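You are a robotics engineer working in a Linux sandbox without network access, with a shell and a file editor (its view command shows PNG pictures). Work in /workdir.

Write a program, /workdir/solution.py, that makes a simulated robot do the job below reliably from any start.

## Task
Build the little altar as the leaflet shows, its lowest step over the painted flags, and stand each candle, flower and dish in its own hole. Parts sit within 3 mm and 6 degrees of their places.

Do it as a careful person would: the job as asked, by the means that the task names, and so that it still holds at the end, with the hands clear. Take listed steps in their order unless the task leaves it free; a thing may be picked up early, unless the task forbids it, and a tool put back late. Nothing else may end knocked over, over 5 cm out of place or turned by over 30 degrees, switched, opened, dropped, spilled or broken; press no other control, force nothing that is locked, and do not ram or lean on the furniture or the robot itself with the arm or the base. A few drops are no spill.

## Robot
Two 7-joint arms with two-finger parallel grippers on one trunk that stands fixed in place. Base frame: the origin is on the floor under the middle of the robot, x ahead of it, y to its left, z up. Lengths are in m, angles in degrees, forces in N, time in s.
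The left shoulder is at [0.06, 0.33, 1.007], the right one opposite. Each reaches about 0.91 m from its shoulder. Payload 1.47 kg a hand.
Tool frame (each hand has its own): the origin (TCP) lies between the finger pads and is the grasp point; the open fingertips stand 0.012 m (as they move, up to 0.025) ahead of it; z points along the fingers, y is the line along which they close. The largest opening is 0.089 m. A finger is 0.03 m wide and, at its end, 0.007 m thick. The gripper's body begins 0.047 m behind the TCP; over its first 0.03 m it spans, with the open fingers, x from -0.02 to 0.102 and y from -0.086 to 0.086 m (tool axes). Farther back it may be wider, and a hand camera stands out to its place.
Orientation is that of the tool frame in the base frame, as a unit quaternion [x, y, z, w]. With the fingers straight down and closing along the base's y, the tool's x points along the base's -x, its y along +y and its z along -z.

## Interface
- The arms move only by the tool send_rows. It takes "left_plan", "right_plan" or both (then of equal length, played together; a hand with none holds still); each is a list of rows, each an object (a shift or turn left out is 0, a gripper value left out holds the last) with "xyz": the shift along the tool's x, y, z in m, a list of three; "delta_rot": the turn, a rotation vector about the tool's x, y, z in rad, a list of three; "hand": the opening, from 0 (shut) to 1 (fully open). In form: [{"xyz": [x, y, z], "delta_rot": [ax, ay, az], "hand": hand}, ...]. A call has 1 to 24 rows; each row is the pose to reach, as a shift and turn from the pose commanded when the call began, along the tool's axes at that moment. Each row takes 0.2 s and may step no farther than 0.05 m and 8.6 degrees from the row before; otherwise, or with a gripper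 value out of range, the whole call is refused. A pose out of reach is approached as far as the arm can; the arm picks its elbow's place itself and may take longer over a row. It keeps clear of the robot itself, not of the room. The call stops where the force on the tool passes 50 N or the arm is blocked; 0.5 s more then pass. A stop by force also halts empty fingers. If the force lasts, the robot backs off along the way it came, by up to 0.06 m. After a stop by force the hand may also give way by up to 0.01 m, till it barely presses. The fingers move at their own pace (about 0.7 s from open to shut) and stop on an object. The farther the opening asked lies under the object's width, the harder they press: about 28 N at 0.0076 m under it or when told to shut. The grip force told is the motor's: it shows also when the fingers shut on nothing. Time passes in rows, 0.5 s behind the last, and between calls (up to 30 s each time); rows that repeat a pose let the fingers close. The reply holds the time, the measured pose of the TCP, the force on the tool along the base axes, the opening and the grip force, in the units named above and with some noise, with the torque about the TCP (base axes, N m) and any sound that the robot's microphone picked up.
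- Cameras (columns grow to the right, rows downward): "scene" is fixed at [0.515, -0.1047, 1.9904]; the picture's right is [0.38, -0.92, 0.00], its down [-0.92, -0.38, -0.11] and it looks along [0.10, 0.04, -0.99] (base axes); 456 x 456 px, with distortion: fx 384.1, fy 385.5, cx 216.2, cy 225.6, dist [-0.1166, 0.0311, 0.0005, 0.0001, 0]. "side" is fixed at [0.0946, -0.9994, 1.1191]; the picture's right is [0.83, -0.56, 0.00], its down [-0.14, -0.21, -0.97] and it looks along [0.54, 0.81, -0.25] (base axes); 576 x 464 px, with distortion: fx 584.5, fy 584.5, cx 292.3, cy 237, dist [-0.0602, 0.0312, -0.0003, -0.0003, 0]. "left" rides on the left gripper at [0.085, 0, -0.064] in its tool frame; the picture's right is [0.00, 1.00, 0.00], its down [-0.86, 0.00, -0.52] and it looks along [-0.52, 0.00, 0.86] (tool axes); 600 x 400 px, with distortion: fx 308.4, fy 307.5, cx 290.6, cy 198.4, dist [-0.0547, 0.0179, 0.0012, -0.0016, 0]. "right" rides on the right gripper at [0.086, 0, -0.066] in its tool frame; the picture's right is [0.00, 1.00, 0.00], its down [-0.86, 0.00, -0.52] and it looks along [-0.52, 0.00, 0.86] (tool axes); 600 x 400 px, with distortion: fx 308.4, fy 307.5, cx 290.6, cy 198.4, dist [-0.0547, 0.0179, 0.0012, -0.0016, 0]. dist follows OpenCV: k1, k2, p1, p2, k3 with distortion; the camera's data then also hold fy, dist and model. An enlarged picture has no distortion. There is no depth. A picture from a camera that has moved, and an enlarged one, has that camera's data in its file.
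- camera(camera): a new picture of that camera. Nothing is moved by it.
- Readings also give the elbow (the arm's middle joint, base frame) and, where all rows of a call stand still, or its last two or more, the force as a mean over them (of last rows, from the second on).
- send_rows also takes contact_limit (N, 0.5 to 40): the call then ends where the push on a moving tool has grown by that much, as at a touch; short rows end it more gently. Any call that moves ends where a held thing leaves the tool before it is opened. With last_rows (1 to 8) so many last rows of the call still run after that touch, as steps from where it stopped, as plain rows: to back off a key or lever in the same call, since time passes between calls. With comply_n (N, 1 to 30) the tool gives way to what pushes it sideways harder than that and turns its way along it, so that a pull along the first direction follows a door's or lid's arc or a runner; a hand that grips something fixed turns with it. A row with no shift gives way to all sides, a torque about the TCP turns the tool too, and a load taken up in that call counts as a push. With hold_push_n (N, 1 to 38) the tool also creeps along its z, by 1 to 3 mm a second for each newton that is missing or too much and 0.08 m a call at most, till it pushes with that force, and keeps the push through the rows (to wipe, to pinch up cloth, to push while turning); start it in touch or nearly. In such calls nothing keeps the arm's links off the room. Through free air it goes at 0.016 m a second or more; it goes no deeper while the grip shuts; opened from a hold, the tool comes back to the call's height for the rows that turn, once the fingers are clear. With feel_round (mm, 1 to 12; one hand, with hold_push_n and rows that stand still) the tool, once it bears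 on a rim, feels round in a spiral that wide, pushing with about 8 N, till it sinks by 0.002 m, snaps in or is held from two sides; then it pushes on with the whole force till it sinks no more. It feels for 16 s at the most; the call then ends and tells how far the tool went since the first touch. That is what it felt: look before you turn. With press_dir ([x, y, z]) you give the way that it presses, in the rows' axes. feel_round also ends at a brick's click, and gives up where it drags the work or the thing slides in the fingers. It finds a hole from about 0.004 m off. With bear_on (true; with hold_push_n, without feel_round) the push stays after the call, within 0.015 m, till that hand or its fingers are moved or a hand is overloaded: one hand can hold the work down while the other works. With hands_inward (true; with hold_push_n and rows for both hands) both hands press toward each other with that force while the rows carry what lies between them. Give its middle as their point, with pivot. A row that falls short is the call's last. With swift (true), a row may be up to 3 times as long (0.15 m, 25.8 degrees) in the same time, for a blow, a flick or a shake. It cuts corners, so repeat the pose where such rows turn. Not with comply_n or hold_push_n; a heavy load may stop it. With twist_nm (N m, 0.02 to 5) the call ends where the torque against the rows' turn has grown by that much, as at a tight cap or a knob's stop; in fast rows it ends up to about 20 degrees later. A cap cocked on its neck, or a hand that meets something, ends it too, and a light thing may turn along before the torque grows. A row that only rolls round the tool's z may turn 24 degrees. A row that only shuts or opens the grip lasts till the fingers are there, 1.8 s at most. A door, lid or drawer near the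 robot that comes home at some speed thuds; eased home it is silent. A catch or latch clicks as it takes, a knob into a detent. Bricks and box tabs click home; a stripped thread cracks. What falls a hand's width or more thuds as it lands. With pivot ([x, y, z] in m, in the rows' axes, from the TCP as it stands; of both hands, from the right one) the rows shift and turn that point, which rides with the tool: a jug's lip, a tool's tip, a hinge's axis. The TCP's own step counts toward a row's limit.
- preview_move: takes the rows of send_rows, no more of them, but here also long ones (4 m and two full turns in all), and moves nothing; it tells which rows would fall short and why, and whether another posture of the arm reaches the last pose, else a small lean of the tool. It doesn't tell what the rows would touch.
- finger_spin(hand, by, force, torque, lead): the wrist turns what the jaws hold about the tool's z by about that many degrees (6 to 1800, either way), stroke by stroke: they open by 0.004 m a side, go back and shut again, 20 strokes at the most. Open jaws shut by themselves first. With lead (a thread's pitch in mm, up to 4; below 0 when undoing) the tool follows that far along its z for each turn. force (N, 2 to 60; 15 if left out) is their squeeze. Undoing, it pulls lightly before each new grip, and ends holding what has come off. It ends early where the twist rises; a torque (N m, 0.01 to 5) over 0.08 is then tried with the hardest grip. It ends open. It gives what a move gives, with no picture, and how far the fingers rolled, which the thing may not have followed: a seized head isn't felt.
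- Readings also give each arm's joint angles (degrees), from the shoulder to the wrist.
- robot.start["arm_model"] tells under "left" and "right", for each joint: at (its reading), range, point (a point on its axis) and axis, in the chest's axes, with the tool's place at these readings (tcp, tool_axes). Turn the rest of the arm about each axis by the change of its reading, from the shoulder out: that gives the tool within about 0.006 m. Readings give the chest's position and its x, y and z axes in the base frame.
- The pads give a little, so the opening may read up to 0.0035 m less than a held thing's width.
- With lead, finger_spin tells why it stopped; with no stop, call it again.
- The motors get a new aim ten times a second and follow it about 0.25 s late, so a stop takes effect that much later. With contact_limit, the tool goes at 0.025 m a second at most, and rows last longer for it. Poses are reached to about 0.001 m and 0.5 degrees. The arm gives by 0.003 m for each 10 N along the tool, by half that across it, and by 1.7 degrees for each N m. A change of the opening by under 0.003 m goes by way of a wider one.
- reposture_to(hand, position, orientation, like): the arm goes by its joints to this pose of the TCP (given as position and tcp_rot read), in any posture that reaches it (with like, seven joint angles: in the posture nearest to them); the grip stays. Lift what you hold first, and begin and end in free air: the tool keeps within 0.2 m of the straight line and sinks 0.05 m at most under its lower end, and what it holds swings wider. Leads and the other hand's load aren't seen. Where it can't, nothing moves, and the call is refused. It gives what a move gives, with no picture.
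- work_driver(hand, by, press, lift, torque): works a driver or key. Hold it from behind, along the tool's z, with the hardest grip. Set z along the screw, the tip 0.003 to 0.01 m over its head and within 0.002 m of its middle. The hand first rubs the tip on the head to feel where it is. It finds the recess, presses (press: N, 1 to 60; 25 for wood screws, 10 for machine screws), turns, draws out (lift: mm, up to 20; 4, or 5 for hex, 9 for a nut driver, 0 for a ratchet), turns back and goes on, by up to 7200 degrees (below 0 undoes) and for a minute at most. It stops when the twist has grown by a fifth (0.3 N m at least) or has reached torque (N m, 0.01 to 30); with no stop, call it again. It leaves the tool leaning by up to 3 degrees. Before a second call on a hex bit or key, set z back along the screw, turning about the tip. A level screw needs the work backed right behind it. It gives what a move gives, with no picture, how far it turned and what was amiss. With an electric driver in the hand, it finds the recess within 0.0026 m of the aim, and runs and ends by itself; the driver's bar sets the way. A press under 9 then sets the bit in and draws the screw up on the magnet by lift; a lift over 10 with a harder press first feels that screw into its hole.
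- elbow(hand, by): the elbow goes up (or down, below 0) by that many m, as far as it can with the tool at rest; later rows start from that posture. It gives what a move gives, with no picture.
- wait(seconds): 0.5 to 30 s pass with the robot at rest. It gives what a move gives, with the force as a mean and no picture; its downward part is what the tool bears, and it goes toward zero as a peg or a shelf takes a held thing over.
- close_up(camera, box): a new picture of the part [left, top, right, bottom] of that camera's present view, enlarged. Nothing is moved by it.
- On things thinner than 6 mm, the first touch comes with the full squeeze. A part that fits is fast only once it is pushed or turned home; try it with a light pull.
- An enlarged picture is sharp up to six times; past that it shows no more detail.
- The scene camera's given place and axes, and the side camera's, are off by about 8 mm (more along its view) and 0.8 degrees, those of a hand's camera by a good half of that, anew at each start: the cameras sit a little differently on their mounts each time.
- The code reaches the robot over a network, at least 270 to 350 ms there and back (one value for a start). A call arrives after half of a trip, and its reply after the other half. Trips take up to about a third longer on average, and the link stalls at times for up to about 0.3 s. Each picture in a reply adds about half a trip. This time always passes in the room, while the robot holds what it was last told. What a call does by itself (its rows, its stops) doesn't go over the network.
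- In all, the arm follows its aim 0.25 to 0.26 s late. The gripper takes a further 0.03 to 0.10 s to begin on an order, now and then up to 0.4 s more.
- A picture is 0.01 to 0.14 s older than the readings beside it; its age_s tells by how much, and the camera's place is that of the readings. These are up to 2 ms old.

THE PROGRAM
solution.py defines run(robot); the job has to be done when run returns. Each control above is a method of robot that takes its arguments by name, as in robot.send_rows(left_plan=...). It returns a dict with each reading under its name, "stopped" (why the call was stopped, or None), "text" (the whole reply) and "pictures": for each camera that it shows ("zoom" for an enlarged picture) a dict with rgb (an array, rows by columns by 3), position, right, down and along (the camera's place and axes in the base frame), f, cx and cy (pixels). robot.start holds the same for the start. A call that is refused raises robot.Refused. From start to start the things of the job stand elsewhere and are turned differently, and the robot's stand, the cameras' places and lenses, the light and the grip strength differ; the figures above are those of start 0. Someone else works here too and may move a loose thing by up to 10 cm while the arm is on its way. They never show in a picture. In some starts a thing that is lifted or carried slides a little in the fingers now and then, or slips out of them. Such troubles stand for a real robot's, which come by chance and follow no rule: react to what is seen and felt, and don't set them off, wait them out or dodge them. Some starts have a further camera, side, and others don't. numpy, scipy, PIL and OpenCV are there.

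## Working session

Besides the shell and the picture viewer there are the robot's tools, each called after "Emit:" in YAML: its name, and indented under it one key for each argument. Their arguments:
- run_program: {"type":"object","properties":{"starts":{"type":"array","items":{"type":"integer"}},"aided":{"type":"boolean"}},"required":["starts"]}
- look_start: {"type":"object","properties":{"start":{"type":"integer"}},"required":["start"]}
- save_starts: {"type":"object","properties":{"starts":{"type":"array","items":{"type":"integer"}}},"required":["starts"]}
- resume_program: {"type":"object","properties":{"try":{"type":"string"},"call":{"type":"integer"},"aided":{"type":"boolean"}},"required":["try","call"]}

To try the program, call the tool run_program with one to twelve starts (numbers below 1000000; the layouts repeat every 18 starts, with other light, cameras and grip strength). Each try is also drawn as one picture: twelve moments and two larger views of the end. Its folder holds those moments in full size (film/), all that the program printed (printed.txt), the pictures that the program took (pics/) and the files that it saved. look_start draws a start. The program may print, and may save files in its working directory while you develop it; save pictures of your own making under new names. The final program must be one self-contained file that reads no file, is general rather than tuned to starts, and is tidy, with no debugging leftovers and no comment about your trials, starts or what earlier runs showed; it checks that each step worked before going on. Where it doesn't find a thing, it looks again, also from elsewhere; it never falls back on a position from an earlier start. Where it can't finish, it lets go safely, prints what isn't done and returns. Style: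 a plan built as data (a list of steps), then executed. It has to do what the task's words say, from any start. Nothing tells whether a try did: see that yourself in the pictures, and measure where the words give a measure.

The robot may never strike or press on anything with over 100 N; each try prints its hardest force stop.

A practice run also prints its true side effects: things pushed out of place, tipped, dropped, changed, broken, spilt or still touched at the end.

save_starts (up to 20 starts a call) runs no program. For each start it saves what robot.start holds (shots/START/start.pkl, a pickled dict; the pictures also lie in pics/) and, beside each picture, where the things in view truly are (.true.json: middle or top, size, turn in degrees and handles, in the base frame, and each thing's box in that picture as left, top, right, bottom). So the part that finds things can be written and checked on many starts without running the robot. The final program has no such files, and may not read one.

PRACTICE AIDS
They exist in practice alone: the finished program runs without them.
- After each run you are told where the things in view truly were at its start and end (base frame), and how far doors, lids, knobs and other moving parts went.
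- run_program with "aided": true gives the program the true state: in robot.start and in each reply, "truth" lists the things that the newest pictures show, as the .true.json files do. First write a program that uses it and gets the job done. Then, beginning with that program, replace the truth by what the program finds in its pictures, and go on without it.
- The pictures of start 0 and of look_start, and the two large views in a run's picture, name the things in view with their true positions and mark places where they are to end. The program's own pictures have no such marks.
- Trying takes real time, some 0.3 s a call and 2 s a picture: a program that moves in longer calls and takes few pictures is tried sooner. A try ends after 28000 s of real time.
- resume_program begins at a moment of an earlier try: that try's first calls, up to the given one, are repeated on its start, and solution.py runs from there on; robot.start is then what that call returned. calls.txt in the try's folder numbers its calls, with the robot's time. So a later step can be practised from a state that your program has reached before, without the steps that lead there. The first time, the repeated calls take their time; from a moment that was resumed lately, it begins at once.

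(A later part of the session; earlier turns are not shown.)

```bash
cd /workdir; for s in 209 212 208; do echo "--- $s"; awk '/DROP/,0' runs/015_start$s/log.txt | grep -v "trial" | sed 's/stopped in row.*//; s/array//g' | cut -c1-165 | head -$([ $s = 208 ] && echo 26 || echo 15); done; python - <<'E'
import cv2,glob,os,numpy as np
I=[]
for s,k in ((209,-1),(209,-3),(212,-1),(212,-3),(208,40),(208,38)):
    f=sorted(glob.glob(f'runs/015_start{s}/pics/*_zoom.png'),key=lambda f:int(os.path.basename(f).split('_')[0]))[k]
    im=cv2.resize(cv2.imread(f),(540,360)); im=(255*(im/255)**.75).astype(np.uint8); cv2.putText(im,str(s),(5,22),0,.8,(0,255,255),2); I.append(im)
cv2.imwrite('v/a.png',np.vstack([np.hstack(I[i:i+2]) for i in (0,2,4)]))
E
```

```text
--- 209
[168 p36 400s c79] DROP orange step 0.29 [0.727 0.269 0.815] -109.56836216088736
[170 p36 404s c79] TROUBLE the orange step slipped out of the fingers 
[186 p40 441s c82] settled 0.93 (0.0 2.9 -53.8|-1.1 -1.9 1.3)
[186 p40 441s c82] goal [ 0.624 -0.06   0.739] (-1.5 -0.4 -1.2|-0.0 -0.0 0.7)
[186 p40 441s c84] take orange step left 9.3 <0.727 0.272 0.784 yaw-18 lean10 sp96 q[  3  40 -16]> <0.626 -0.060 0.846 yaw-91 lean10 sp56 q[ 10  58 -64]>
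[190 p41 455s c85] refit orange step 0.98 (0.2 -0.2 0.4|-0.1 -0.0 -0.0)
[193 p41 461s c85] grip 0.0561 [-0.1, -0.2, 0.8] (-0.4 0.4 1.2|0.1 -0.0 0.1)
[195 p41 467s c85] STOP 
[195 p41 467s c85] TROUBLE the orange step slipped out of the fingers 
[211 p45 500s c88] settled 0.05 (7.7 -3.9 12.5|-6.9 20.2 0.6)
[211 p45 500s c93] seek orange step 0 0.751 [((0.97), ([0.696, 0.079, 0.766]))]
[211 p45 500s c93] goal [ 0.624 -0.06   0.739] (-1.5 -0.4 -1.2|-0.0 -0.0 0.7)
[211 p45 500s c139] TROUBLE the orange step can't be brought to a better place 
[226 p49 564s c142] settled 0.95 (-0.2 -0.1 0.3|0.3 -0.1 0.1)
[226 p49 564s c142] goal [ 0.624 -0.06   0.739] (-1.5 -0.4 -1.2|-0.0 -0.0 0.7)
--- 212
[167 p36 400s c75] DROP orange step 0.59 [0.66  0.099 0.888] -145.65446708387518
[169 p36 403s c75] TROUBLE the orange step slipped out of the fingers 
[186 p40 442s c78] settled 0.06 (-8.3 7.6 -20.6|12.5 -10.2 -0.9)
[186 p40 442s c82] seek orange step 0 0.753 [((0.87), ([0.686, 0.106, 0.757]))]
[186 p40 442s c82] goal [ 0.624 -0.06   0.741] (-2.0 0.5 -0.3|0.0 0.0 0.6)
[186 p40 442s c98] TROUBLE the orange step can't be brought to a better place 
[201 p44 497s c101] settled 0.93 (-0.1 0.1 0.3|-0.1 0.1 -0.0)
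[201 p44 497s c101] goal [ 0.624 -0.06   0.741] (-2.0 0.5 -0.3|0.0 0.0 0.6)
[201 p44 497s c117] TROUBLE the orange step can't be brought to a better place 
[215 p48 546s c120] settled 0.88 (0.2 -0.0 0.1|-0.3 0.0 -0.0)
[215 p48 546s c120] goal [ 0.624 -0.06   0.741] (-2.0 0.5 -0.3|0.0 0.0 0.6)
[215 p48 546s c134] TROUBLE the orange step can't be brought to a better place 
[229 p52 592s c137] settled 0.92 (-0.1 -0.1 -0.2|-0.0 0.0 -0.0)
[229 p52 592s c137] goal [ 0.624 -0.06   0.741] (-2.0 0.5 -0.3|0.0 0.0 0.6)
[229 p52 592s c151] TROUBLE the orange step can't be brought to a better place 
--- 208
[166 p36 389s c76] DROP orange step 0.68 [0.659 0.085 0.881] -150.51287432705854
[168 p36 392s c76] TROUBLE the orange step slipped out of the fingers 
[184 p40 430s c79] settled 0.14 (0.4 -1.7 -29.5|4.7 -21.5 -0.1)
[184 p40 430s c83] seek orange step 0 0.753 [((0.22), ([0.646, 0.078, 0.769])), ((0.2), ([0.628, 0.108, 0.772]))]
[184 p40 430s c88] seek orange step 0 0.741 [((0.18), ([0.683, 0.132, 0.747]))]
[184 p40 430s c93] seek orange step 0 0.76 [((0.24), ([0.647, 0.083, 0.766])), ((0.2), ([0.635, 0.111, 0.778]))]
[184 p40 430s c97] seek orange step 0 0.801 [((0.2), ([0.641, 0.097, 0.809]))]
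[225 p53 532s c104] seek orange step 0 0.753 [((0.4), ([0.641, 0.093, 0.815])), ((0.19), ([0.642, 0.081, 0.794]))]
[225 p53 532s c109] seek orange step 0 0.741 [((0.2), ([0.638, 0.079, 0.793])), ((0.17), ([0.642, 0.075, 0.775]))]
[225 p53 532s c115] seek orange step 0 0.76 [((0.16), ([0.639, 0.078, 0.775])), ((0.06), ([0.728, 0.102, 0.763]))]
[225 p53 532s c120] seek orange step 0 0.801 [((0.17), ([0.619, 0.137, 0.805])), ((0.07), ([0.754, 0.057, 0.807]))]
[225 p53 532s c120] TROUBLE the orange step isn't to be seen 
[238 p57 580s c123] settled 0.14 (-0.0 0.4 -28.4|4.3 -19.5 -0.0)
[238 p57 580s c128] seek orange step 0 0.753 [((0.25), ([0.666, 0.094, 0.764])), ((0.23), ([0.636, 0.117, 0.779]))]
[238 p57 580s c132] seek orange step 0 0.741 [((0.23), ([0.646, 0.077, 0.765]))]
[238 p57 580s c136] seek orange step 0 0.76 [((0.27), ([0.663, 0.096, 0.767])), ((0.19), ([0.628, 0.11 , 0.778]))]
[238 p57 580s c140] seek orange step 0 0.801 [((0.23), ([0.653, 0.092, 0.805]))]
[280 p70 686s c147] seek orange step 0 0.753 [((0.15), ([0.646, 0.075, 0.77 ]))]
[280 p70 686s c151] seek orange step 0 0.741 []
[280 p70 686s c155] seek orange step 0 0.76 [((0.17), ([0.643, 0.08 , 0.768]))]
[280 p70 686s c159] seek orange step 0 0.801 [((0.18), ([0.616, 0.134, 0.803])), ((0.16), ([0.642, 0.095, 0.809]))]
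[280 p70 686s c159] TROUBLE the orange step isn't to be seen 
[293 p74 730s c162] settled 0.14 (-1.6 3.6 -27.2|4.5 -20.6 -0.2)
[293 p74 730s c165] seek orange step 0 0.753 [((0.25), ([0.647, 0.079, 0.775])), ((0.19), ([0.628, 0.107, 0.764]))]
[293 p74 730s c169] seek orange step 0 0.741 [((0.15), ([0.698, 0.142, 0.748]))]
[293 p74 730s c172] seek orange step 0 0.76 [((0.26), ([0.646, 0.082, 0.771])), ((0.14), ([0.657, 0.142, 0.765]))]
```

View /workdir/v/a.png

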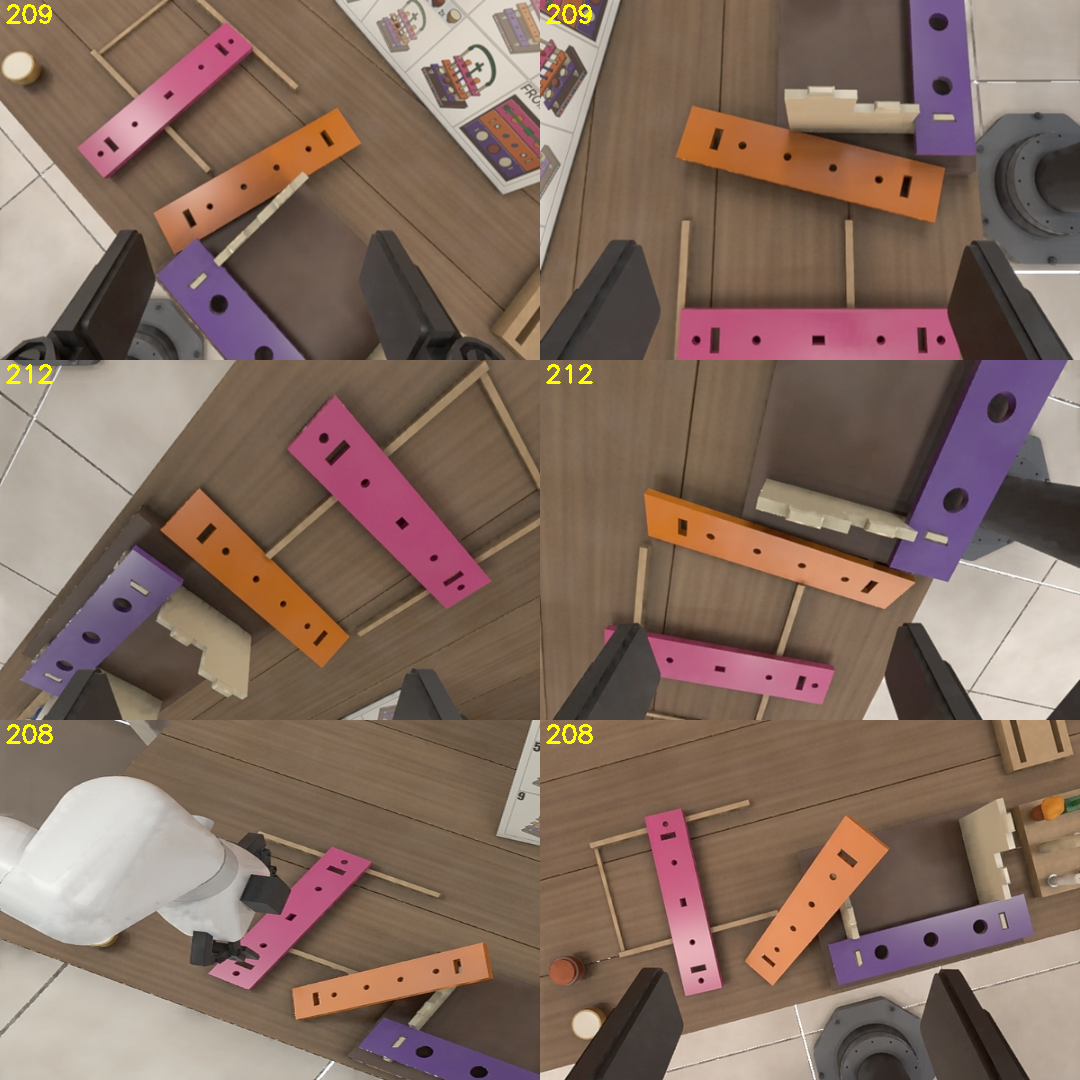

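```bash
cd /workdir && ls && wc -l src/*.py && cat build.sh && cat src/f_plan.py
```

```text
__pycache__
build.sh
dev
montage.py
pics
runs
shots
solution.py
src
src_011
src_012
src_013
src_014
start0
v
   75 src/a_geom.py
  180 src/b_shapes.py
  264 src/c_fit.py
  207 src/d_find.py
  165 src/e_arms.py
  237 src/f_plan.py
  201 src/g_world.py
  249 src/h_sight.py
  324 src/i_job.py
 1902 total
#!/bin/bash
# ./build.sh dev|final
cd /workdir
if [ "$1" = final ]; then cat src/[a-z]_*.py | grep -v '# DEV$' > solution.py
else cat src/[a-z]_*.py dev/hooks.py > solution.py; fi
python3 -m py_compile solution.py && wc -l solution.py


# ---------------------------------------------------------------- the table, free room and grasps

class Table:
    """A map of the table top: where it is, and where a tray, rack or rail stands on it."""

    CELL = 4 * MM
    CORNER = np.array([0.4, -0.8])

    def __init__(self, height, views, parts):
        self.height = height
        self.cells = np.stack(np.mgrid[:170, :400], -1) * self.CELL + self.CORNER
        level, high = (self.colours(views, parts, height + up) for up in (0, 12 * MM))
        wooden = (np.abs(level[..., 0] - level[..., 1]) < 0.11) & (np.abs(level[..., 2] - level[..., 1]) < 0.11)
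        covered = np.isnan(level[..., 0]) & self.near([p.skin for p in parts], 25 * MM)
        ground = cv2.morphologyEx((wooden | covered).astype(np.uint8), cv2.MORPH_CLOSE, np.ones((5, 5)))
        self.ground = cv2.morphologyEx(ground, cv2.MORPH_OPEN, np.ones((15, 15))) > 0
        light = np.nan_to_num(high.mean(2))
        usual = cv2.medianBlur((np.clip(light, -1, 1) * 100 + 100).astype(np.uint8), 11) / 100 - 1
        raised = ((light > 0.3) | ((light > usual + 0.2) & (light > -0.05))) & self.ground
        _, labels, sizes, _ = cv2.connectedComponentsWithStats(raised.astype(np.uint8))
        self.raised = raised & (sizes[labels, cv2.CC_STAT_AREA] >= 5)
        spots = self.cells[self.raised]
        self.fixtures = np.vstack([np.c_[spots, np.full(len(spots), height + up)] for up in (5 * MM, 12 * MM)])

    def colours(self, views, parts, z):
        """Each cell's log colour, relative to the table's, as most views show it at that height."""
        points = np.dstack([self.cells, np.full(self.cells.shape[:2], z)])
        layers = []
        for view in views:
            pixels = view.project(points)[0]
            bare = cv2.erode(unclaimed(view, parts).astype(np.float32), np.ones((5, 5)))
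            logs = np.log(sample(view.rgb, pixels) / view.camera.table_colour + 0.03) - 0.03
            layers.append(np.where((view.contains(pixels) & (sample(bare, pixels) > 0.99))[..., None], logs, np.nan))
        layers = np.sort(layers, axis=0)
        middle = np.maximum((~np.isnan(layers)).sum(0) - 1, 0) // 2
        return np.take_along_axis(layers, middle[None], 0)[0]

    def index(self, points):
        cell = ((points[..., :2] - self.CORNER) / self.CELL).round().astype(int)
        return tuple(np.clip(cell[..., k], 0, self.cells.shape[k] - 1) for k in (0, 1))

    def near(self, clouds, within):
        mask = np.zeros(self.cells.shape[:2], bool)
        for cloud in clouds:
            mask[self.index(cloud)] = True
        return self.distance(mask) <= within

    def distance(self, mask):
        """How far each cell is from the mask's cells."""
        return cv2.distanceTransform((~mask).astype(np.uint8), cv2.DIST_L2, 5) * self.CELL

    def near_edge(self, y):
        """The x at which the table begins, along most of a stretch round that y."""
        stretch = np.abs(self.cells[0, :, 1] - y) < 0.2
        return np.median(self.cells[self.ground[:, stretch].argmax(0), 0, 0])

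    def takes_up(self, cloud):
        """Whether a fixture stands where these points would be."""
        return (self.near([self.cells[self.raised]], self.CELL)[self.index(cloud)]
                & (cloud[:, 2] < self.height + 9 * MM)).mean() > 0.25

    def room(self, parts):
        """How far each cell is from the fixtures and from these parts."""
        return self.distance(self.raised | self.near([p.skin for p in parts], 0))


class Obstacles:
    """What a hand and its load must keep clear of."""

    def __init__(self, table, parts):
        self.height, clouds = table.height, [table.fixtures] + [p.skin for p in parts]
        self.points = np.vstack(clouds)
        self.owner = np.repeat(np.arange(len(clouds)), [len(c) for c in clouds])
        self.count, self.tree = len(clouds), cKDTree(self.points)

    def gaps(self, T, opening, lifts=(0.0,)):
        """How near the gripper comes to the table top and to each thing, at a pose raised by these lifts."""
        boxes = gripper_boxes(opening)
        ends = boxes[:, :, None] * T[2, :3, None].T
        gaps = np.full(self.count + 1, 0.03)
        gaps[0] = T[2, 3] + min(lifts) + ends.min(1).sum(-1).min() - self.height
        local = apply(inverse(T), self.points)
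        for lift in lifts:
            points = local - lift * T[2, :3]
            close = np.flatnonzero((points[:, 2] < 0.056) & (np.abs(points[:, 1]) < 0.12)
                                   & (np.abs(points[:, 0] - 0.028) < 0.105))
            points = points[close]
            apart = np.maximum(boxes[:, :1] - points, points - boxes[:, 1:]).max(2).min(0, initial=1)
            np.minimum.at(gaps, self.owner[close] + 1, apart)
        return gaps

    def load_gap(self, points):
        return min(self.tree.query(points, distance_upper_bound=0.05)[0].min(), points[:, 2].min() - self.height)

    def lift(self, T, opening, load=None):
        """How far a pose must be raised for the gripper and its load (points in the tool frame) to be clear."""
        lift = 0.0
        while lift < 0.3 and (self.gaps(T, opening, (lift, lift + 0.03, lift + 0.06)).min() < 14 * MM or (
                load is not None and self.load_gap(apply(T, load) + lift * UP) < 12 * MM)):
            lift += 0.01
        return lift

    def cleared(self, T, opening):
        return shifted(T, self.lift(T, opening) * UP)

    def route(self, hand, start, goal, opening, load=None):
        """A way from start to goal that hops over what stands between."""
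        leg = [start] + between(hand, start, goal, 0.02, 8.0)
        lifts = [self.lift(T, opening, load) for T in leg]
        hull = ConvexHull(np.r_[np.c_[np.linspace(0, 1, len(leg)), lifts], [(0, -1), (1, -1)]])
        corners = np.sort(hull.vertices[hull.vertices < len(leg)])
        return [shifted(leg[i], lifts[i] * UP) for i in corners] + [goal]


@dataclass(frozen=True)
class Grasp:
    tool: np.ndarray           # the tool's pose in the part's frame
    width: float
    cost: float

    @property
    def wide(self):
        """The opening with which the fingers come down round the part."""
        return self.width + (10 if self.width > 50 * MM else 14) * MM

    @property
    def loose(self):
        """The opening with which they leave it."""
        return self.width + 8 * MM


def upright_grasps(kind):
    """The ways to take a standing part from above: (yaw, width, lean, the TCP in the part's frame, cost)."""
    def tip(lean):
        return 23 * np.cos(lean * DEG) + 15 * abs(np.sin(lean * DEG))

    for lean in (0, 10, -10, 20, -20, 30, -30, 38) + {"side": (45,)}.get(kind, (15, 25) * ("step" in kind)):
        if kind == "side":
            yield from ((yaw, 8, lean, (8, 0, 62), 0) for yaw in (0, 180))
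        elif "step" in kind:
            depths = (8, 0), (4, 1.5), (0, 5), (-2, 8), (-4, 12)
            for y, (under, cost) in itertools.product(range(-54, 55, 18), depths):
                yield 90, 56, lean, (0, y, tip(lean) - under - 1.5), abs(y) / 25 + cost
        elif kind == "arch":
            for y in range(-50, 51, 25):
                yield 90, 8, lean, (0, y, 16 + 56 * np.sqrt(1 - (y / 118) ** 2)), abs(y) / 25
        elif kind == "cross":
            yield 90, 8, lean, (0, 0, 86), 0
            yield 0, 12, lean, (0, 0, 79 + tip(lean)), 2
        else:
            width, height = {"marigold": (31, 46), "post": (16, 60), "candle": (14, 51)}.get(kind, (44, tip(lean) + 4))
            yield 0, width, lean, (0, 0, height), 0


# Where a fallen part is taken: the tool's yaws, the width, spots in its middle plane and their height as it lies.
FALLEN_GRIPS = {"side": ((90, -90), 60, [(60, 0, 75)], 4), "arch": ((0,), 18, [(0, -118, 9), (0, 118, 9)], 8.5),
                "cross": ((0,), 12, [(0, 0, 42)], 7.5), "marigold": ((0,), 30, [(0, 0, 32)], 14),
                "post": ((0,), 16, [(0, 0, 45)], 8), "candle": ((0,), 14, [(0, 0, 31)], 7.8)}


def fallen_grasps(kind):
    """The same for a part that lies: aslant, to stand it up, or from straight above, to lay it elsewhere."""
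    yaws, width, spots, height = FALLEN_GRIPS[kind]
    for yaw, lean, spot, clear in itertools.product(yaws, (-36, -45, -54, -65, -78, -90), spots, (1.8, 3.5)):
        sine, cosine = -np.sin(lean * DEG), np.cos(lean * DEG)
        back = fingertip(width + 3) * sine + 15 * cosine + clear - height
        point, cost = spot + about("z", yaw) @ [back, 0, 11 * cosine], clear - (lean / 25) ** 2
        yield yaw, width, lean, point, cost
        if lean < -60:
            yield yaw + 180, width, -lean, point, cost + 1


def grasps(part):
    fallen = part.fallen and part.kind in FALLEN_GRIPS
    found = [Grasp(pose(tool_axes(yaw, lean), np.array(point) * MM), width * MM, cost + (lean / 25) ** 2)
             for yaw, width, lean, point, cost in (fallen_grasps if fallen else upright_grasps)(part.kind)]
    return sorted(found, key=lambda grasp: grasp.cost)


def symmetries(kind):
    yaws = range(0, 360, 15) if kind in ROUND else (0,) if kind == "side" else (0, 180)
    return [pose(about("z", yaw)) for yaw in yaws]


def nearest_alike(kind, target, T):
    """The pose that fills the same room as target and is turned most like T."""
    yaw = heading(inverse(target) @ T)
    yaw = yaw if kind in ROUND else 0 if kind == "side" else 180 * round(yaw / 180)
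    return target @ pose(about("z", yaw))


def holds(hand, kind, T, grasp, opening, obstacles, lift, bound=np.inf):
    """The tool poses that hold a part at pose T with a grasp, as (cost, wrist roll, pose); cheapest first."""
    found = []
    for symmetry in symmetries(kind):
        tool = T @ symmetry @ grasp.tool
        posture = Posture(hand, tool)
        if tool[2, 2] > -0.55 or not posture.strain < bound:
            continue
        cost = max(posture.strain, Posture(hand, shifted(tool, lift * UP)).strain)
        gaps = obstacles.gaps(tool, opening, (0, 0.012, 0.03, 0.05, 0.075, 0.1)) / MM if cost < bound else np.zeros(2)
        cost += (np.maximum(0, 11 - gaps[1:]) ** 2).sum() / 20
        if gaps.min() > 1.0 and cost < bound:
            found.append((cost, posture.joints[6], tool))
            bound = min(bound, cost + 1.5)
    return sorted(found, key=lambda hold: hold[0])


@dataclass
class Transfer:
    """How one hand brings a part from its origin to another place."""
    cost: float
    hand: str
    part: Part
    origin: np.ndarray
    grasp: Grasp
    pick: np.ndarray
    place: np.ndarray
    in_hand: np.ndarray = None     # the part's pose in the tool frame, once it is held


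def plan_transfer(part, target, obstacles):
    """The easiest way to take a part from where it is to target with one grasp, or None."""
    best, bound = None, np.inf
    for grasp, hand in itertools.product(grasps(part), HANDS):
        if grasp.cost > bound:
            break
        picks = holds(hand, part.kind, part.pose, grasp, grasp.wide, obstacles, 0.04, bound - grasp.cost)
        places = picks and holds(hand, part.kind, target, grasp, grasp.loose, obstacles, 0.025,
                                 bound - grasp.cost - picks[0][0])
        for (first, roll, pick), (second, new_roll, place) in itertools.product(picks, places):
            cost = grasp.cost + first + second + abs(new_roll - roll) / 120
            if cost < bound:
                best, bound = Transfer(cost, hand, part, part.pose, grasp, pick, place), cost
    return best
```

```bash
cd /workdir && cat src/g_world.py
```

```text
# ---------------------------------------------------------------- the hands among the things

TABLE_HEIGHT = 0.74        # a first guess; the survey measures it
WORKSPACE = np.array([0.73, 0.0, TABLE_HEIGHT])
HOME = {hand: pose(tool_axes(0, 10), (0.42, 0.42 * SIGN[hand], 1.05)) for hand in HANDS}

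# How far a part goes into or onto what carries it, and what that is.
DEPTH = {kind: (8 if "step" in kind else {"side": 18, "bowl": 6, "pot": 6}.get(kind, 12)) * MM for kind in SHAPES}
CARRIER = {"side": "base", "purple step": "side", "orange step": "side", "pink step": "side",
           "cross": "pink step", "marigold": "pink step", "post": "pink step", "arch": "post",
           "candle": "orange step", "bowl": "purple step", "pot": "purple step"}


@dataclass(frozen=True)
class Slot:
    """A place on the altar: mm from the table under the base's middle; the painted flags are toward -x."""
    colour: str
    kind: str
    place: tuple

    def __str__(self):
        return f"{Part(self.colour, self.kind)} at {self.place}"


def patch(point, radius):
    """The corners of a level square round a point."""
    return point + np.c_[rectangle(radius, radius), np.zeros(4)]


class World:
    """Where the parts and the hands are, and moves and pictures that take account of them."""

    def __init__(self, robot):
        self.arms = Arms(robot)
        self.cameras = {"left": Camera(), "right": Camera(), "scene": Camera(2 * Camera().doubt)}
        self.lenses = {name: View(robot.start["pictures"][name], self.cameras[name]) for name in self.cameras}
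        self.eyes = {hand: inverse(self.arms.tool(hand)) @ self.lenses[hand].given for hand in HANDS}
        self.table = self.base = None
        self.parts, self.lost, self.mounted = [], [], {}
        self.held = None       # the transfer of the part that is in a hand
        self.setbacks, self.dice = 0, np.random.default_rng(0)

    @property
    def altar(self):
        return [self.base, *self.mounted.values()]

    @property
    def loose(self):
        return [part for part in self.parts if part not in self.altar]

    def seat(self, slot):
        return self.base.pose @ pose(None, np.array(slot.place) * MM)

    def others(self, *parts):
        return [part for part in self.parts if part not in parts]

    def obstacles(self, *but):
        return Obstacles(self.table, self.others(*but) + self.lost)

    def busy(self, hand):
        return self.held is not None and self.held.hand == hand

    def whim(self):
        """A bit of chance in a choice of viewpoints, so that a step that is tried again sees things anew."""
        return 0.25 * min(self.setbacks, 2) * self.dice.normal()

    def lose(self, part):
        self.parts.remove(part)
        self.lost.append(part)

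    def follow(self):
        """Brings the held part along with its hand, and notices when it has slipped out."""
        held = self.held
        if held:
            held.part.pose = self.arms.tool(held.hand) @ held.in_hand
            if self.arms.opening(held.hand) < held.grasp.width - 5 * MM:
                self.held = None
                self.lose(held.part)
                raise Trouble(f"the {held.part} slipped out of the fingers")

    def lens(self, name):
        """A camera's whole view as it is now, without a picture."""
        lens = self.lenses[name]
        if name in HANDS:
            lens.given = self.arms.tool(name) @ self.eyes[name]
        return lens

    def shoot(self, names, points=None, margin=0.015):
        """Lets the arms come to rest and takes these cameras' pictures, enlarged to hold the points and a margin."""
        self.arms.call("wait", seconds=0.5)
        self.follow()
        blockers = [(gripper_solid(self.arms.opening(hand)), self.arms.tool(hand)) for hand in HANDS]
        views = []
        for name in names:
            lens = self.lens(name)
            low, high = np.zeros(2), lens.size - 1.0
            if points is not None:
                pixels, depth = lens.project(points)
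                spare = (margin * lens.f / depth)[:, None]
                low, high = np.clip((pixels - spare).min(0), low, high), np.clip((pixels + spare).max(0), low, high)
            half = np.clip(((high - low) / lens.size).max(), 1 / 5, 0.99) * lens.size / 2
            middle = np.clip((low + high) / 2, half, lens.size - half)
            reply = self.arms.call("close_up", camera=name, box=np.r_[middle - half, middle + half].tolist())
            views.append(View(reply["pictures"]["zoom"], self.cameras[name], blockers))
        return views

    def vantages(self, hand, point, leans, distances):
        """The tool poses within reach that have a point in the middle of the hand's picture, with their strain."""
        eye, found = self.eyes[hand], []
        for yaw, lean, distance in itertools.product(range(-180, 180, 15), leans, distances):
            axes = tool_axes(yaw, lean)
            T = pose(axes, point - axes @ (eye[:3, 3] + distance * eye[:3, 2]))
            found.append((Posture(hand, T).strain, T))
        return [(strain, T) for strain, T in found if strain < 6]

    def way(self, hand, goal, opening, start=None):
        """A route for a hand and its load, and how near it comes to the other arm."""
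        start = self.arms.aims[hand] if start is None else start
        part = self.held.part if self.busy(hand) else None
        load = part and apply(self.held.in_hand, part.shape.cloud)
        way = self.obstacles(part).route(hand, start, goal, opening, load) if self.table else [start, goal, goal]
        other = arm_balls(OTHER[hand], self.arms.tool(OTHER[hand]))
        poses = [T for A, B in zip([start] + way, way) for T in between(hand, A, B, 0.04, 15)]
        return way, min(arms_apart(arm_balls(hand, T), other) for T in poses)

    def travel(self, hand, goal, opening=None):
        """Goes up, over and down to a pose; the way down ends at a touch."""
        homeward = goal is HOME[hand]
        if self.arms.twisted(hand) and not homeward and not self.busy(hand):
            self.go_home(hand)
        way, apart = self.way(hand, goal, max(self.arms.opening(hand), opening or 0))
        if apart < 10 * MM and not homeward and not self.busy(OTHER[hand]):
            self.go_home(OTHER[hand])
        self.move(hand, way[:1], 0.015)
        self.move(hand, way[1:-1], 0.03 if self.busy(hand) else 0.045, opening=opening)
        if way[-2][2, 3] > goal[2, 3] + 2 * MM:
            self.move(hand, [goal], 5 * MM, contact_limit=7)

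    def move(self, hand, way, shift, degrees=7.0, **options):
        """Moves through some poses; a stop short of the last is a trouble."""
        error = difference(way[0], self.arms.aims[hand])
        if len(way) > 1 or np.linalg.norm(error[:3]) > 1 * MM or np.linalg.norm(error[3:]) > 0.5 * DEG:
            stopped = self.arms.move(hand, way, shift, degrees, **options)
            self.follow()
            if stopped and np.linalg.norm(difference(way[-1], self.arms.tool(hand))[:3]) > 3 * MM:
                raise Trouble(f"the {hand} hand was stopped: {stopped}")

    def go_home(self, hand):
        self.travel(hand, HOME[hand])
        if self.arms.twisted(hand, 12):
            self.arms.reposture(hand, HOME[hand])

    def look_round(self, hand, point, count, radius=None):
        """Pictures of a place from straight above and from as many different sides as the hand can reach."""
        choice = [(strain, T) for strain, T in self.vantages(hand, point, (-5, 10, 31, 42), (0.30, 0.35, 0.40))
                  if T[2, 3] > point[2] + 0.17]
        if self.table:
            obstacles, other = self.obstacles(), arm_balls(OTHER[hand], self.arms.tool(OTHER[hand]))
            choice = [(strain + 3 * self.whim(), T) for strain, T in choice
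                      if min(obstacles.gaps(T, FULL_OPENING).min(), arms_apart(arm_balls(hand, T), other)) > 25 * MM]
        chosen = []
        while choice and len(chosen) < count:
            def merit(strain, T):
                sight = T[:3, :3] @ self.eyes[hand][:3, 2]
                if not chosen:
                    return 5 * T[2, 3] - 10 * sight[2] - 0.3 * strain
                apart = [np.linalg.norm(difference(T, B)[3:]) / 3
                         + np.linalg.norm(sight - B[:3, :3] @ self.eyes[hand][:3, 2]) for B in chosen]
                return min(apart) - 0.1 * strain
            chosen.append(max(choice, key=lambda option: merit(*option))[1])
        views = {}
        for index in np.argsort([Posture(hand, T).joints[6] for T in chosen]):
            self.travel(hand, chosen[index], FULL_OPENING)
            views[index] = self.shoot([hand], None if radius is None else patch(point, radius))[0]
        return [views[index] for index in sorted(views)]

    def watch(self, hand, point, probes):
        """Brings the other hand's camera to where it sees the probes from the side; names the cameras that see them."""
        watcher, tool = OTHER[hand], self.arms.tool(hand)
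        own = unit((point - (tool @ self.eyes[hand])[:3, 3])[:2])
        solids = [(p.shape, p.pose) for p in self.parts] + [(gripper_solid(self.arms.opening(hand)), tool)]
        balls, obstacles, options = arm_balls(hand, tool), self.obstacles(), []
        for strain, T in self.vantages(watcher, point, (-32, -22, -12, 0), (0.25, 0.30, 0.36, 0.43)):
            eye = (T @ self.eyes[watcher])[:3, 3]
            sight, distance = unit(point - eye), np.linalg.norm(point - eye)
            if arms_apart(arm_balls(watcher, T), balls) > 25 * MM and obstacles.gaps(T, FULL_OPENING).min() > 20 * MM:
                rays, length = unit(probes - eye), np.linalg.norm(probes - eye, axis=1)
                hit = np.min([solid.first_hit(apply(inverse(P), eye), rays @ P[:3, :3]) for solid, P in solids], axis=0)
                aside = sight[0] * own[1] - sight[1] * own[0]
                cost = 3 * (hit < length - 12 * MM).mean() - 2 * aside ** 2 + 3 * distance + 0.15 * strain
                options.append((cost + self.whim(), T))
        for _, T in sorted(options, key=lambda option: option[0])[:12]:
            direct = not self.arms.twisted(watcher) and self.way(watcher, T, FULL_OPENING)[1] > 12 * MM
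            if direct or self.way(watcher, T, FULL_OPENING, HOME[watcher])[1] > 12 * MM:
                if not direct:
                    self.go_home(watcher)
                self.travel(watcher, T, FULL_OPENING)
                return hand, watcher
        return (hand,)
```

```bash
cd /workdir && cat src/i_job.py
```

```text
# ---------------------------------------------------------------- building

FOOTED = ("purple step", "orange step", "pink step", "arch", "bowl", "pot")      # parts that stand on the bare table
DISHES = ("bowl", "pot")


class Builder(Sight):
    """Carries out the steps of the plan."""

    def take(self, part, target):
        """Looks at a part from just above and shuts the fingers on it, ready to bring it to target()."""
        for _ in range(4):
            transfer = plan_transfer(part, target(), self.obstacles(part))
            if transfer is None:
                raise Trouble(f"no way to hold the {part} is within reach")
            hand, wide = transfer.hand, transfer.grasp.wide
            note("take", part.kind, hand, round(transfer.cost, 1), describe(hand, transfer.pick), describe(hand, transfer.place))  # DEV
            over = shifted(transfer.pick @ pose(None, (0, 0, -0.05)), 0.02 * UP)
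            self.travel(hand, self.obstacles().cleared(over, wide), wide)
            views = self.shoot([hand], part.cloud, 0.04)
            if part in self.altar and not self.refit_altar(views):
                self.find_altar()
            elif part not in self.altar and not self.refit(part, views):
                keep("lost", views, self.parts)  # DEV
                raise Trouble(f"the {part} isn't where it was")
            if alike(part, part.pose, transfer.origin, 3 * MM):
                break
        else:
            raise Trouble(f"the {part} doesn't stay where it is")
        measured = nearest_alike(part.kind, part.pose, transfer.origin)
        transfer.in_hand = inverse(transfer.pick) @ transfer.origin
        transfer.origin, transfer.pick = measured, measured @ inverse(transfer.in_hand)
        self.travel(hand, transfer.pick, wide)
        width = self.arms.grip(hand, 0)
        note("grip", width, self.arms.state[hand + "_contact_force"], change(self.arms.tool(hand), transfer.pick))  # DEV
        if abs(width - transfer.grasp.width) > 3.5 * MM:
            self.arms.grip(hand, wide)
            raise Trouble(f"the fingers shut to {width / MM:.0f} mm on the {part}")
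        return transfer

    def pick_up(self, part, target):
        """Takes a loose part and lifts it out of its holder; one that the fingers miss is sought anew."""
        try:
            self.held = self.take(part, target)
        except Trouble:
            self.lose(part)
            raise
        hand, part.sunk, part.shaded = self.held.hand, False, True
        self.move(hand, [shifted(self.arms.aims[hand], (DEPTH[part.kind] + 0.012) * UP)], 4 * MM, contact_limit=20)

    def holding(self, target):
        """The tool's pose with which the held part is at target."""
        held = self.held
        return nearest_alike(held.part.kind, target, held.place @ held.in_hand) @ inverse(held.in_hand)

    def gap(self, seated):
        """How far the hand stands over the pose at which its part would be seated."""
        self.follow()
        note("gap", change(self.arms.tool(self.held.hand), seated), self.arms.state[self.held.hand + "_contact_force"], self.arms.state["stopped"])  # DEV
        return self.arms.tool(self.held.hand)[2, 3] - seated[2, 3]

    def lower(self, seated, limit):
        """Goes straight down, to a touch of that force."""
        self.arms.move(self.held.hand, [shifted(seated, -0.012 * UP)], 2 * MM, contact_limit=limit)
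        return self.gap(seated)

    def insert(self, seated, feel):
        """Lowers the held part into its hole, feeling round on the rim if asked to; tells whether it is in."""
        hand, depth = self.held.hand, DEPTH[self.held.part.kind]
        gap = self.lower(seated, 5)
        if feel and abs(gap - depth) < 2.5 * MM:
            aim = self.arms.aims[hand]
            self.arms.play(hand, [aim] * 4, hold_push_n=8, feel_round=3, press_dir=(-aim[2, :3]).tolist())
            note("feel")  # DEV
            gap = self.gap(seated)
        if 1.5 * MM < gap < depth - 1 * MM:
            gap = self.lower(seated, 10)
        return -4 * MM < gap < 2.1 * MM

    def release(self, hand, rest=None):
        """Opens the fingers a little and draws them away till they are clear; a held part stays at rest."""
        if self.held:
            part, self.held = self.held.part, None
            part.pose, part.sunk, part.shaded = nearest_alike(part.kind, rest, part.pose), tilt(rest) < 30, False
        opening = self.arms.grip(hand, self.arms.opening(hand) + 9 * MM)
        obstacles, start = self.obstacles(), self.arms.aims[hand]
        overhung = obstacles.gaps(start, opening, (0.012, 0.024)).min() < -0.5 * MM
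        back = start @ pose(None, (0, 0, -0.03 * overhung))
        self.move(hand, [back] * int(overhung) + [obstacles.cleared(shifted(back, 0.02 * UP), opening)], 8 * MM)

    def set_down(self, target):
        hand, seated = self.held.hand, self.holding(target)
        self.travel(hand, shifted(seated, (DEPTH[self.held.part.kind] + 0.008) * UP))
        self.insert(seated, feel=tilt(target) < 30 and self.held.part.kind not in FOOTED)
        self.release(hand, target)

    def put_back(self):
        self.held.place = self.held.pick
        self.set_down(self.held.origin)

    def free_places(self, part, swept):
        """For each of some free spots of the table, nearest first, the poses in which a part fits there."""
        table, margin = self.table, 0.038 if part.kind in DISHES else 0.018
        free = (table.room(self.others(part)) > margin) & (table.distance(~table.ground) > 0.75 * margin)
        if swept is not None:
            free &= table.distance(swept) > 0.038
        stands = part.kind in FOOTED and not (part.fallen and part.kind == "arch")
        rests = [resting(part.kind, table.height, lean) for lean in ([np.eye(3)] if stands else FALLEN[part.kind])]
        rests = [T for group in rests for T in group[::1 + len(group) // 10]]
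        spots, used = table.cells[::3, ::3][(free & (table.cells[..., 0] < 0.72))[::3, ::3]], []
        for spot in spots[np.argsort(np.linalg.norm(spots - part.middle[:2], axis=1) + spots[:, 0])]:
            if all(np.linalg.norm(spot - other) > 0.06 for other in used):
                poses = [shifted(T, np.r_[spot - apply(T, part.shape.middle)[:2], 0]) for T in rests]
                poses = [T for T in poses if free[table.index(apply(T, part.shape.cloud))].all()]
                if poses:
                    used.append(spot)
                    yield spot, poses

    def park(self, part, swept=None, seat=None):
        """Sets a part down on a free spot: outside the swept cells, or such that it can go on to its seat."""
        obstacles, options = self.obstacles(part), []
        for spot, poses in itertools.islice(self.free_places(part, swept), 12):
            for T in poses:
                plans = [plan_transfer(part, T, obstacles)]
                if plans[0] and seat is not None:
                    plans.append(plan_transfer(replace(part, pose=T), seat, obstacles))
                if all(plans):
                    options.append((sum(plan.cost for plan in plans) + 8 * np.linalg.norm(spot - part.middle[:2]), T))
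            if len(options) >= 4:
                break
        if not options:
            self.lose(part)
            raise Trouble(f"the {part} can't be brought to a better place")
        target = min(options, key=lambda option: option[0])[1]
        note("park", part.kind, target[:3, 3], heading(target))  # DEV
        self.pick_up(part, lambda: target)
        self.set_down(target)

    def fetch(self, slot):
        """Lifts the handiest part for a slot; one that has strayed comes first, and is laid ready if need be."""
        fitting = [part for part in self.loose if (part.colour, part.kind) == (slot.colour, slot.kind)]
        plans = [plan_transfer(part, self.seat(slot), self.obstacles(part)) for part in fitting]
        if any(plans):
            part = min(filter(None, plans), key=lambda plan: plan.cost - 20 * plan.part.strayed).part
        else:
            part = max(fitting, key=lambda part: part.strayed)
            if not part.fallen and part.kind not in FOOTED:
                self.lose(part)
                raise Trouble(f"the {part} is out of reach")
            self.park(part, seat=self.seat(slot))
        self.pick_up(part, lambda: self.seat(slot))

    def hover(self, slot):
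        """The tool's pose with the held part over its seat; the lower steps keep clear of the riser behind them."""
        aside = 8 * MM * (slot.kind in ("purple step", "orange step"))
        return self.holding(self.seat(slot) @ pose(None, (-aside, 0, DEPTH[slot.kind] + 0.014)))

    def offer(self, slot, feel):
        """Brings the held part down into its seat and tells whether it is in; if not, raises it again."""
        hand, seated = self.held.hand, self.holding(self.seat(slot))
        above = shifted(seated, (DEPTH[slot.kind] + 0.012) * UP)
        self.move(hand, [self.hover(slot), above], 6 * MM, 2.0)
        if self.insert(seated, feel):
            return True
        self.move(hand, [above, self.hover(slot)], 5 * MM)
        return False

    def mount(self, slot):
        """Puts a part into its slot, and checks that it sits there."""
        if self.setbacks and self.mounted and all(part.kind in ("base", "side", "purple step") for part in self.altar):
            self.draw_base()
        if self.held and self.arms.twisted(self.held.hand):
            self.go_home(self.held.hand)
        if self.held and Posture(self.held.hand, self.hover(slot)).spare < 0:
            self.put_back()
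        if not self.held:
            self.fetch(slot)
        hand, part = self.held.hand, self.held.part
        self.travel(hand, self.hover(slot))
        seat = self.seat(slot)
        probes = np.vstack([part.cloud, apply(seat, part.shape.cloud)])
        cameras = self.watch(hand, seat[:3, 3] + 0.02 * UP, probes[probes[:, 2] > seat[2, 3] - MM][::9])
        note("watch", cameras, describe(OTHER[hand], self.arms.tool(OTHER[hand])))  # DEV
        if not any(self.gauge(slot, cameras) and self.offer(slot, feel) for feel in (False, True, True)):
            self.travel(hand, shifted(self.held.pick, 0.08 * UP))
            self.find_altar()
            raise Trouble(f"the {part} won't go in")
        self.release(hand, self.seat(slot))
        points = np.vstack([part.cloud, patch(part.pose[:3, 3], 0.035)])
        self.mounted[slot] = part
        self.check(slot, self.shoot(cameras, points))

    def check(self, slot, views):
        """Makes sure that a slot's part sits in it, with a second look where these views leave a doubt."""
        part = self.mounted[slot]
        part.pose = nearest_alike(part.kind, self.seat(slot), part.pose)
        if not self.sits(part, slot, views):
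            hand = "left" if slot.place[1] > 0 else "right"
            self.go_home(OTHER[hand])
            if not self.sits(part, slot, self.look_round(hand, part.middle, 3, max(0.06, part.shape.radius))):
                del self.mounted[slot]
                self.lose(part)
                raise Trouble(f"the {part} doesn't sit in its place")

    @cached_property
    def base_goal(self):
        """Where both hands reach all over the base: square at the table's near edge, with room at its sides."""
        room = self.table.room([part for part in self.loose if part.kind not in DISHES])
        options = []
        for y in np.arange(-0.16, 0.1, 0.005):
            T = pose(None, (self.table.near_edge(y) + 0.112, y, self.table.height))
            T = nearest_alike("base", T, self.base.pose)
            beside = apply(T, self.base.shape.cloud[np.abs(self.base.shape.cloud[:, 0]) < 0.085])
            options.append((abs(y + 0.06) + 3 * max(0, 0.03 - room[self.table.index(beside)].min()), T))
        return min(options, key=lambda option: option[0])[1]

    def draw_base(self):
        """Slides the base within reach by its first side, after setting aside what lies in its way."""
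        goal, handle = self.base_goal, self.altar[1]
        note("goal", goal[:3, 3], change(goal, self.base.pose))  # DEV
        for _ in range(3):
            error = difference(goal, self.base.pose)
            if np.linalg.norm(error[:2]) < 9 * MM and abs(error[5]) < 3 * DEG:
                return
            if self.held:
                self.put_back()
            track = [moved(self.base.pose, share * error) for share in np.linspace(0, 1, 12)]
            swept = self.table.near([apply(T, self.base.shape.skin) for T in track], 4 * MM)
            distance = self.table.distance(swept)
            for part in self.loose:
                if (part.kind in DISHES or part.fallen) and distance[self.table.index(part.cloud)].min() < 0.02:
                    self.park(part, swept)
            hand = self.take(handle, lambda: goal @ inverse(self.base.pose) @ handle.pose).hand
            start = self.arms.aims[hand]
            self.arms.move(hand, [goal @ inverse(self.base.pose) @ start], 5 * MM, 1.0, contact_limit=20)
            reached = self.arms.tool(hand) @ inverse(start) @ self.base.pose
            reached = pose(about("z", heading(reached)), (*reached[:2, 3], self.base.pose[2, 3]))
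            self.altar_body([self.base]).move(difference(reached, self.base.pose))
            note("drawn", self.arms.state["stopped"], change(reached, goal))  # DEV
            self.release(hand)
            if not self.refit_altar(self.look_round(hand, self.base.middle, 2, 0.17), 15 * MM):
                self.find_altar()
        raise Trouble("the base doesn't come near")

    def inspect(self):
        """Looks the altar over; an offering that has left its hole since is put in again."""
        for slot in SLOTS:
            if slot not in self.mounted:
                self.mount(slot)
        views = []
        for hand in HANDS:
            self.go_home(OTHER[hand])
            views += self.look_round(hand, self.base.middle + 0.1 * UP, 2, 0.15)
        if not self.refit_altar(views):
            self.find_altar()
        for slot in SLOTS:
            if slot.kind not in CARRIER.values():
                self.check(slot, views)

    def withdraw(self):
        """Puts back what is still held and takes both hands clear."""
        if self.held:
            self.put_back()
        for hand in HANDS:
            self.go_home(hand)

    def attempt(self, action, *arguments):
        """Does one step, again after each trouble; tells the last trouble if it never works."""
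        for self.setbacks in range(6):
            try:
                if action != "withdraw":
                    self.find_lost()
                getattr(self, action)(*arguments)
                return None
            except (Trouble, ValueError) as error:
                trouble = error
                note("TROUBLE", trouble, "" if isinstance(error, Trouble) else traceback.format_exc())  # DEV
        return trouble


# ---------------------------------------------------------------- the job

PLAN = [
    ("survey",),
    ("mount", Slot("wood", "side", (0, -100, 22))),
    ("draw_base",),
    ("mount", Slot("wood", "side", (0, 100, 22))),
    ("mount", Slot("purple", "purple step", (-60, 0, 52))),
    ("mount", Slot("orange", "orange step", (0, 0, 82))),
    ("mount", Slot("pink", "pink step", (60, 0, 112))),
    ("mount", Slot("green", "cross", (60, 0, 120))),
    ("mount", Slot("yellow", "marigold", (60, -60, 120))),
    ("mount", Slot("yellow", "marigold", (60, 60, 120))),
    ("mount", Slot("wood", "post", (60, -118, 120))),
    ("mount", Slot("wood", "post", (60, 118, 120))),
    ("mount", Slot("green", "arch", (60, 0, 190))),
    ("mount", Slot("white", "candle", (0, -72, 90))),
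    ("mount", Slot("blue", "candle", (0, -24, 90))),
    ("mount", Slot("blue", "candle", (0, 24, 90))),
    ("mount", Slot("white", "candle", (0, 72, 90))),
    ("mount", Slot("red", "pot", (-60, 0, 60))),
    ("mount", Slot("cream", "bowl", (-60, -68, 60))),
    ("mount", Slot("cream", "bowl", (-60, 68, 60))),
    ("inspect",),
    ("withdraw",),
]
SLOTS = [step[1] for step in PLAN if step[0] == "mount"]


def run(robot):
    robot = recorded(robot)  # DEV
    builder = Builder(robot)
    for number, step in enumerate(PLAN):
        note("==", *step)  # DEV
        trouble = builder.attempt(*step)
        if trouble:
            builder.attempt("withdraw")
            print(f"Stopped, because {trouble}. Not done:")
            for undone in PLAN[number:-1]:
                print("  ", *undone)
            return
    print("The altar is built.")
```

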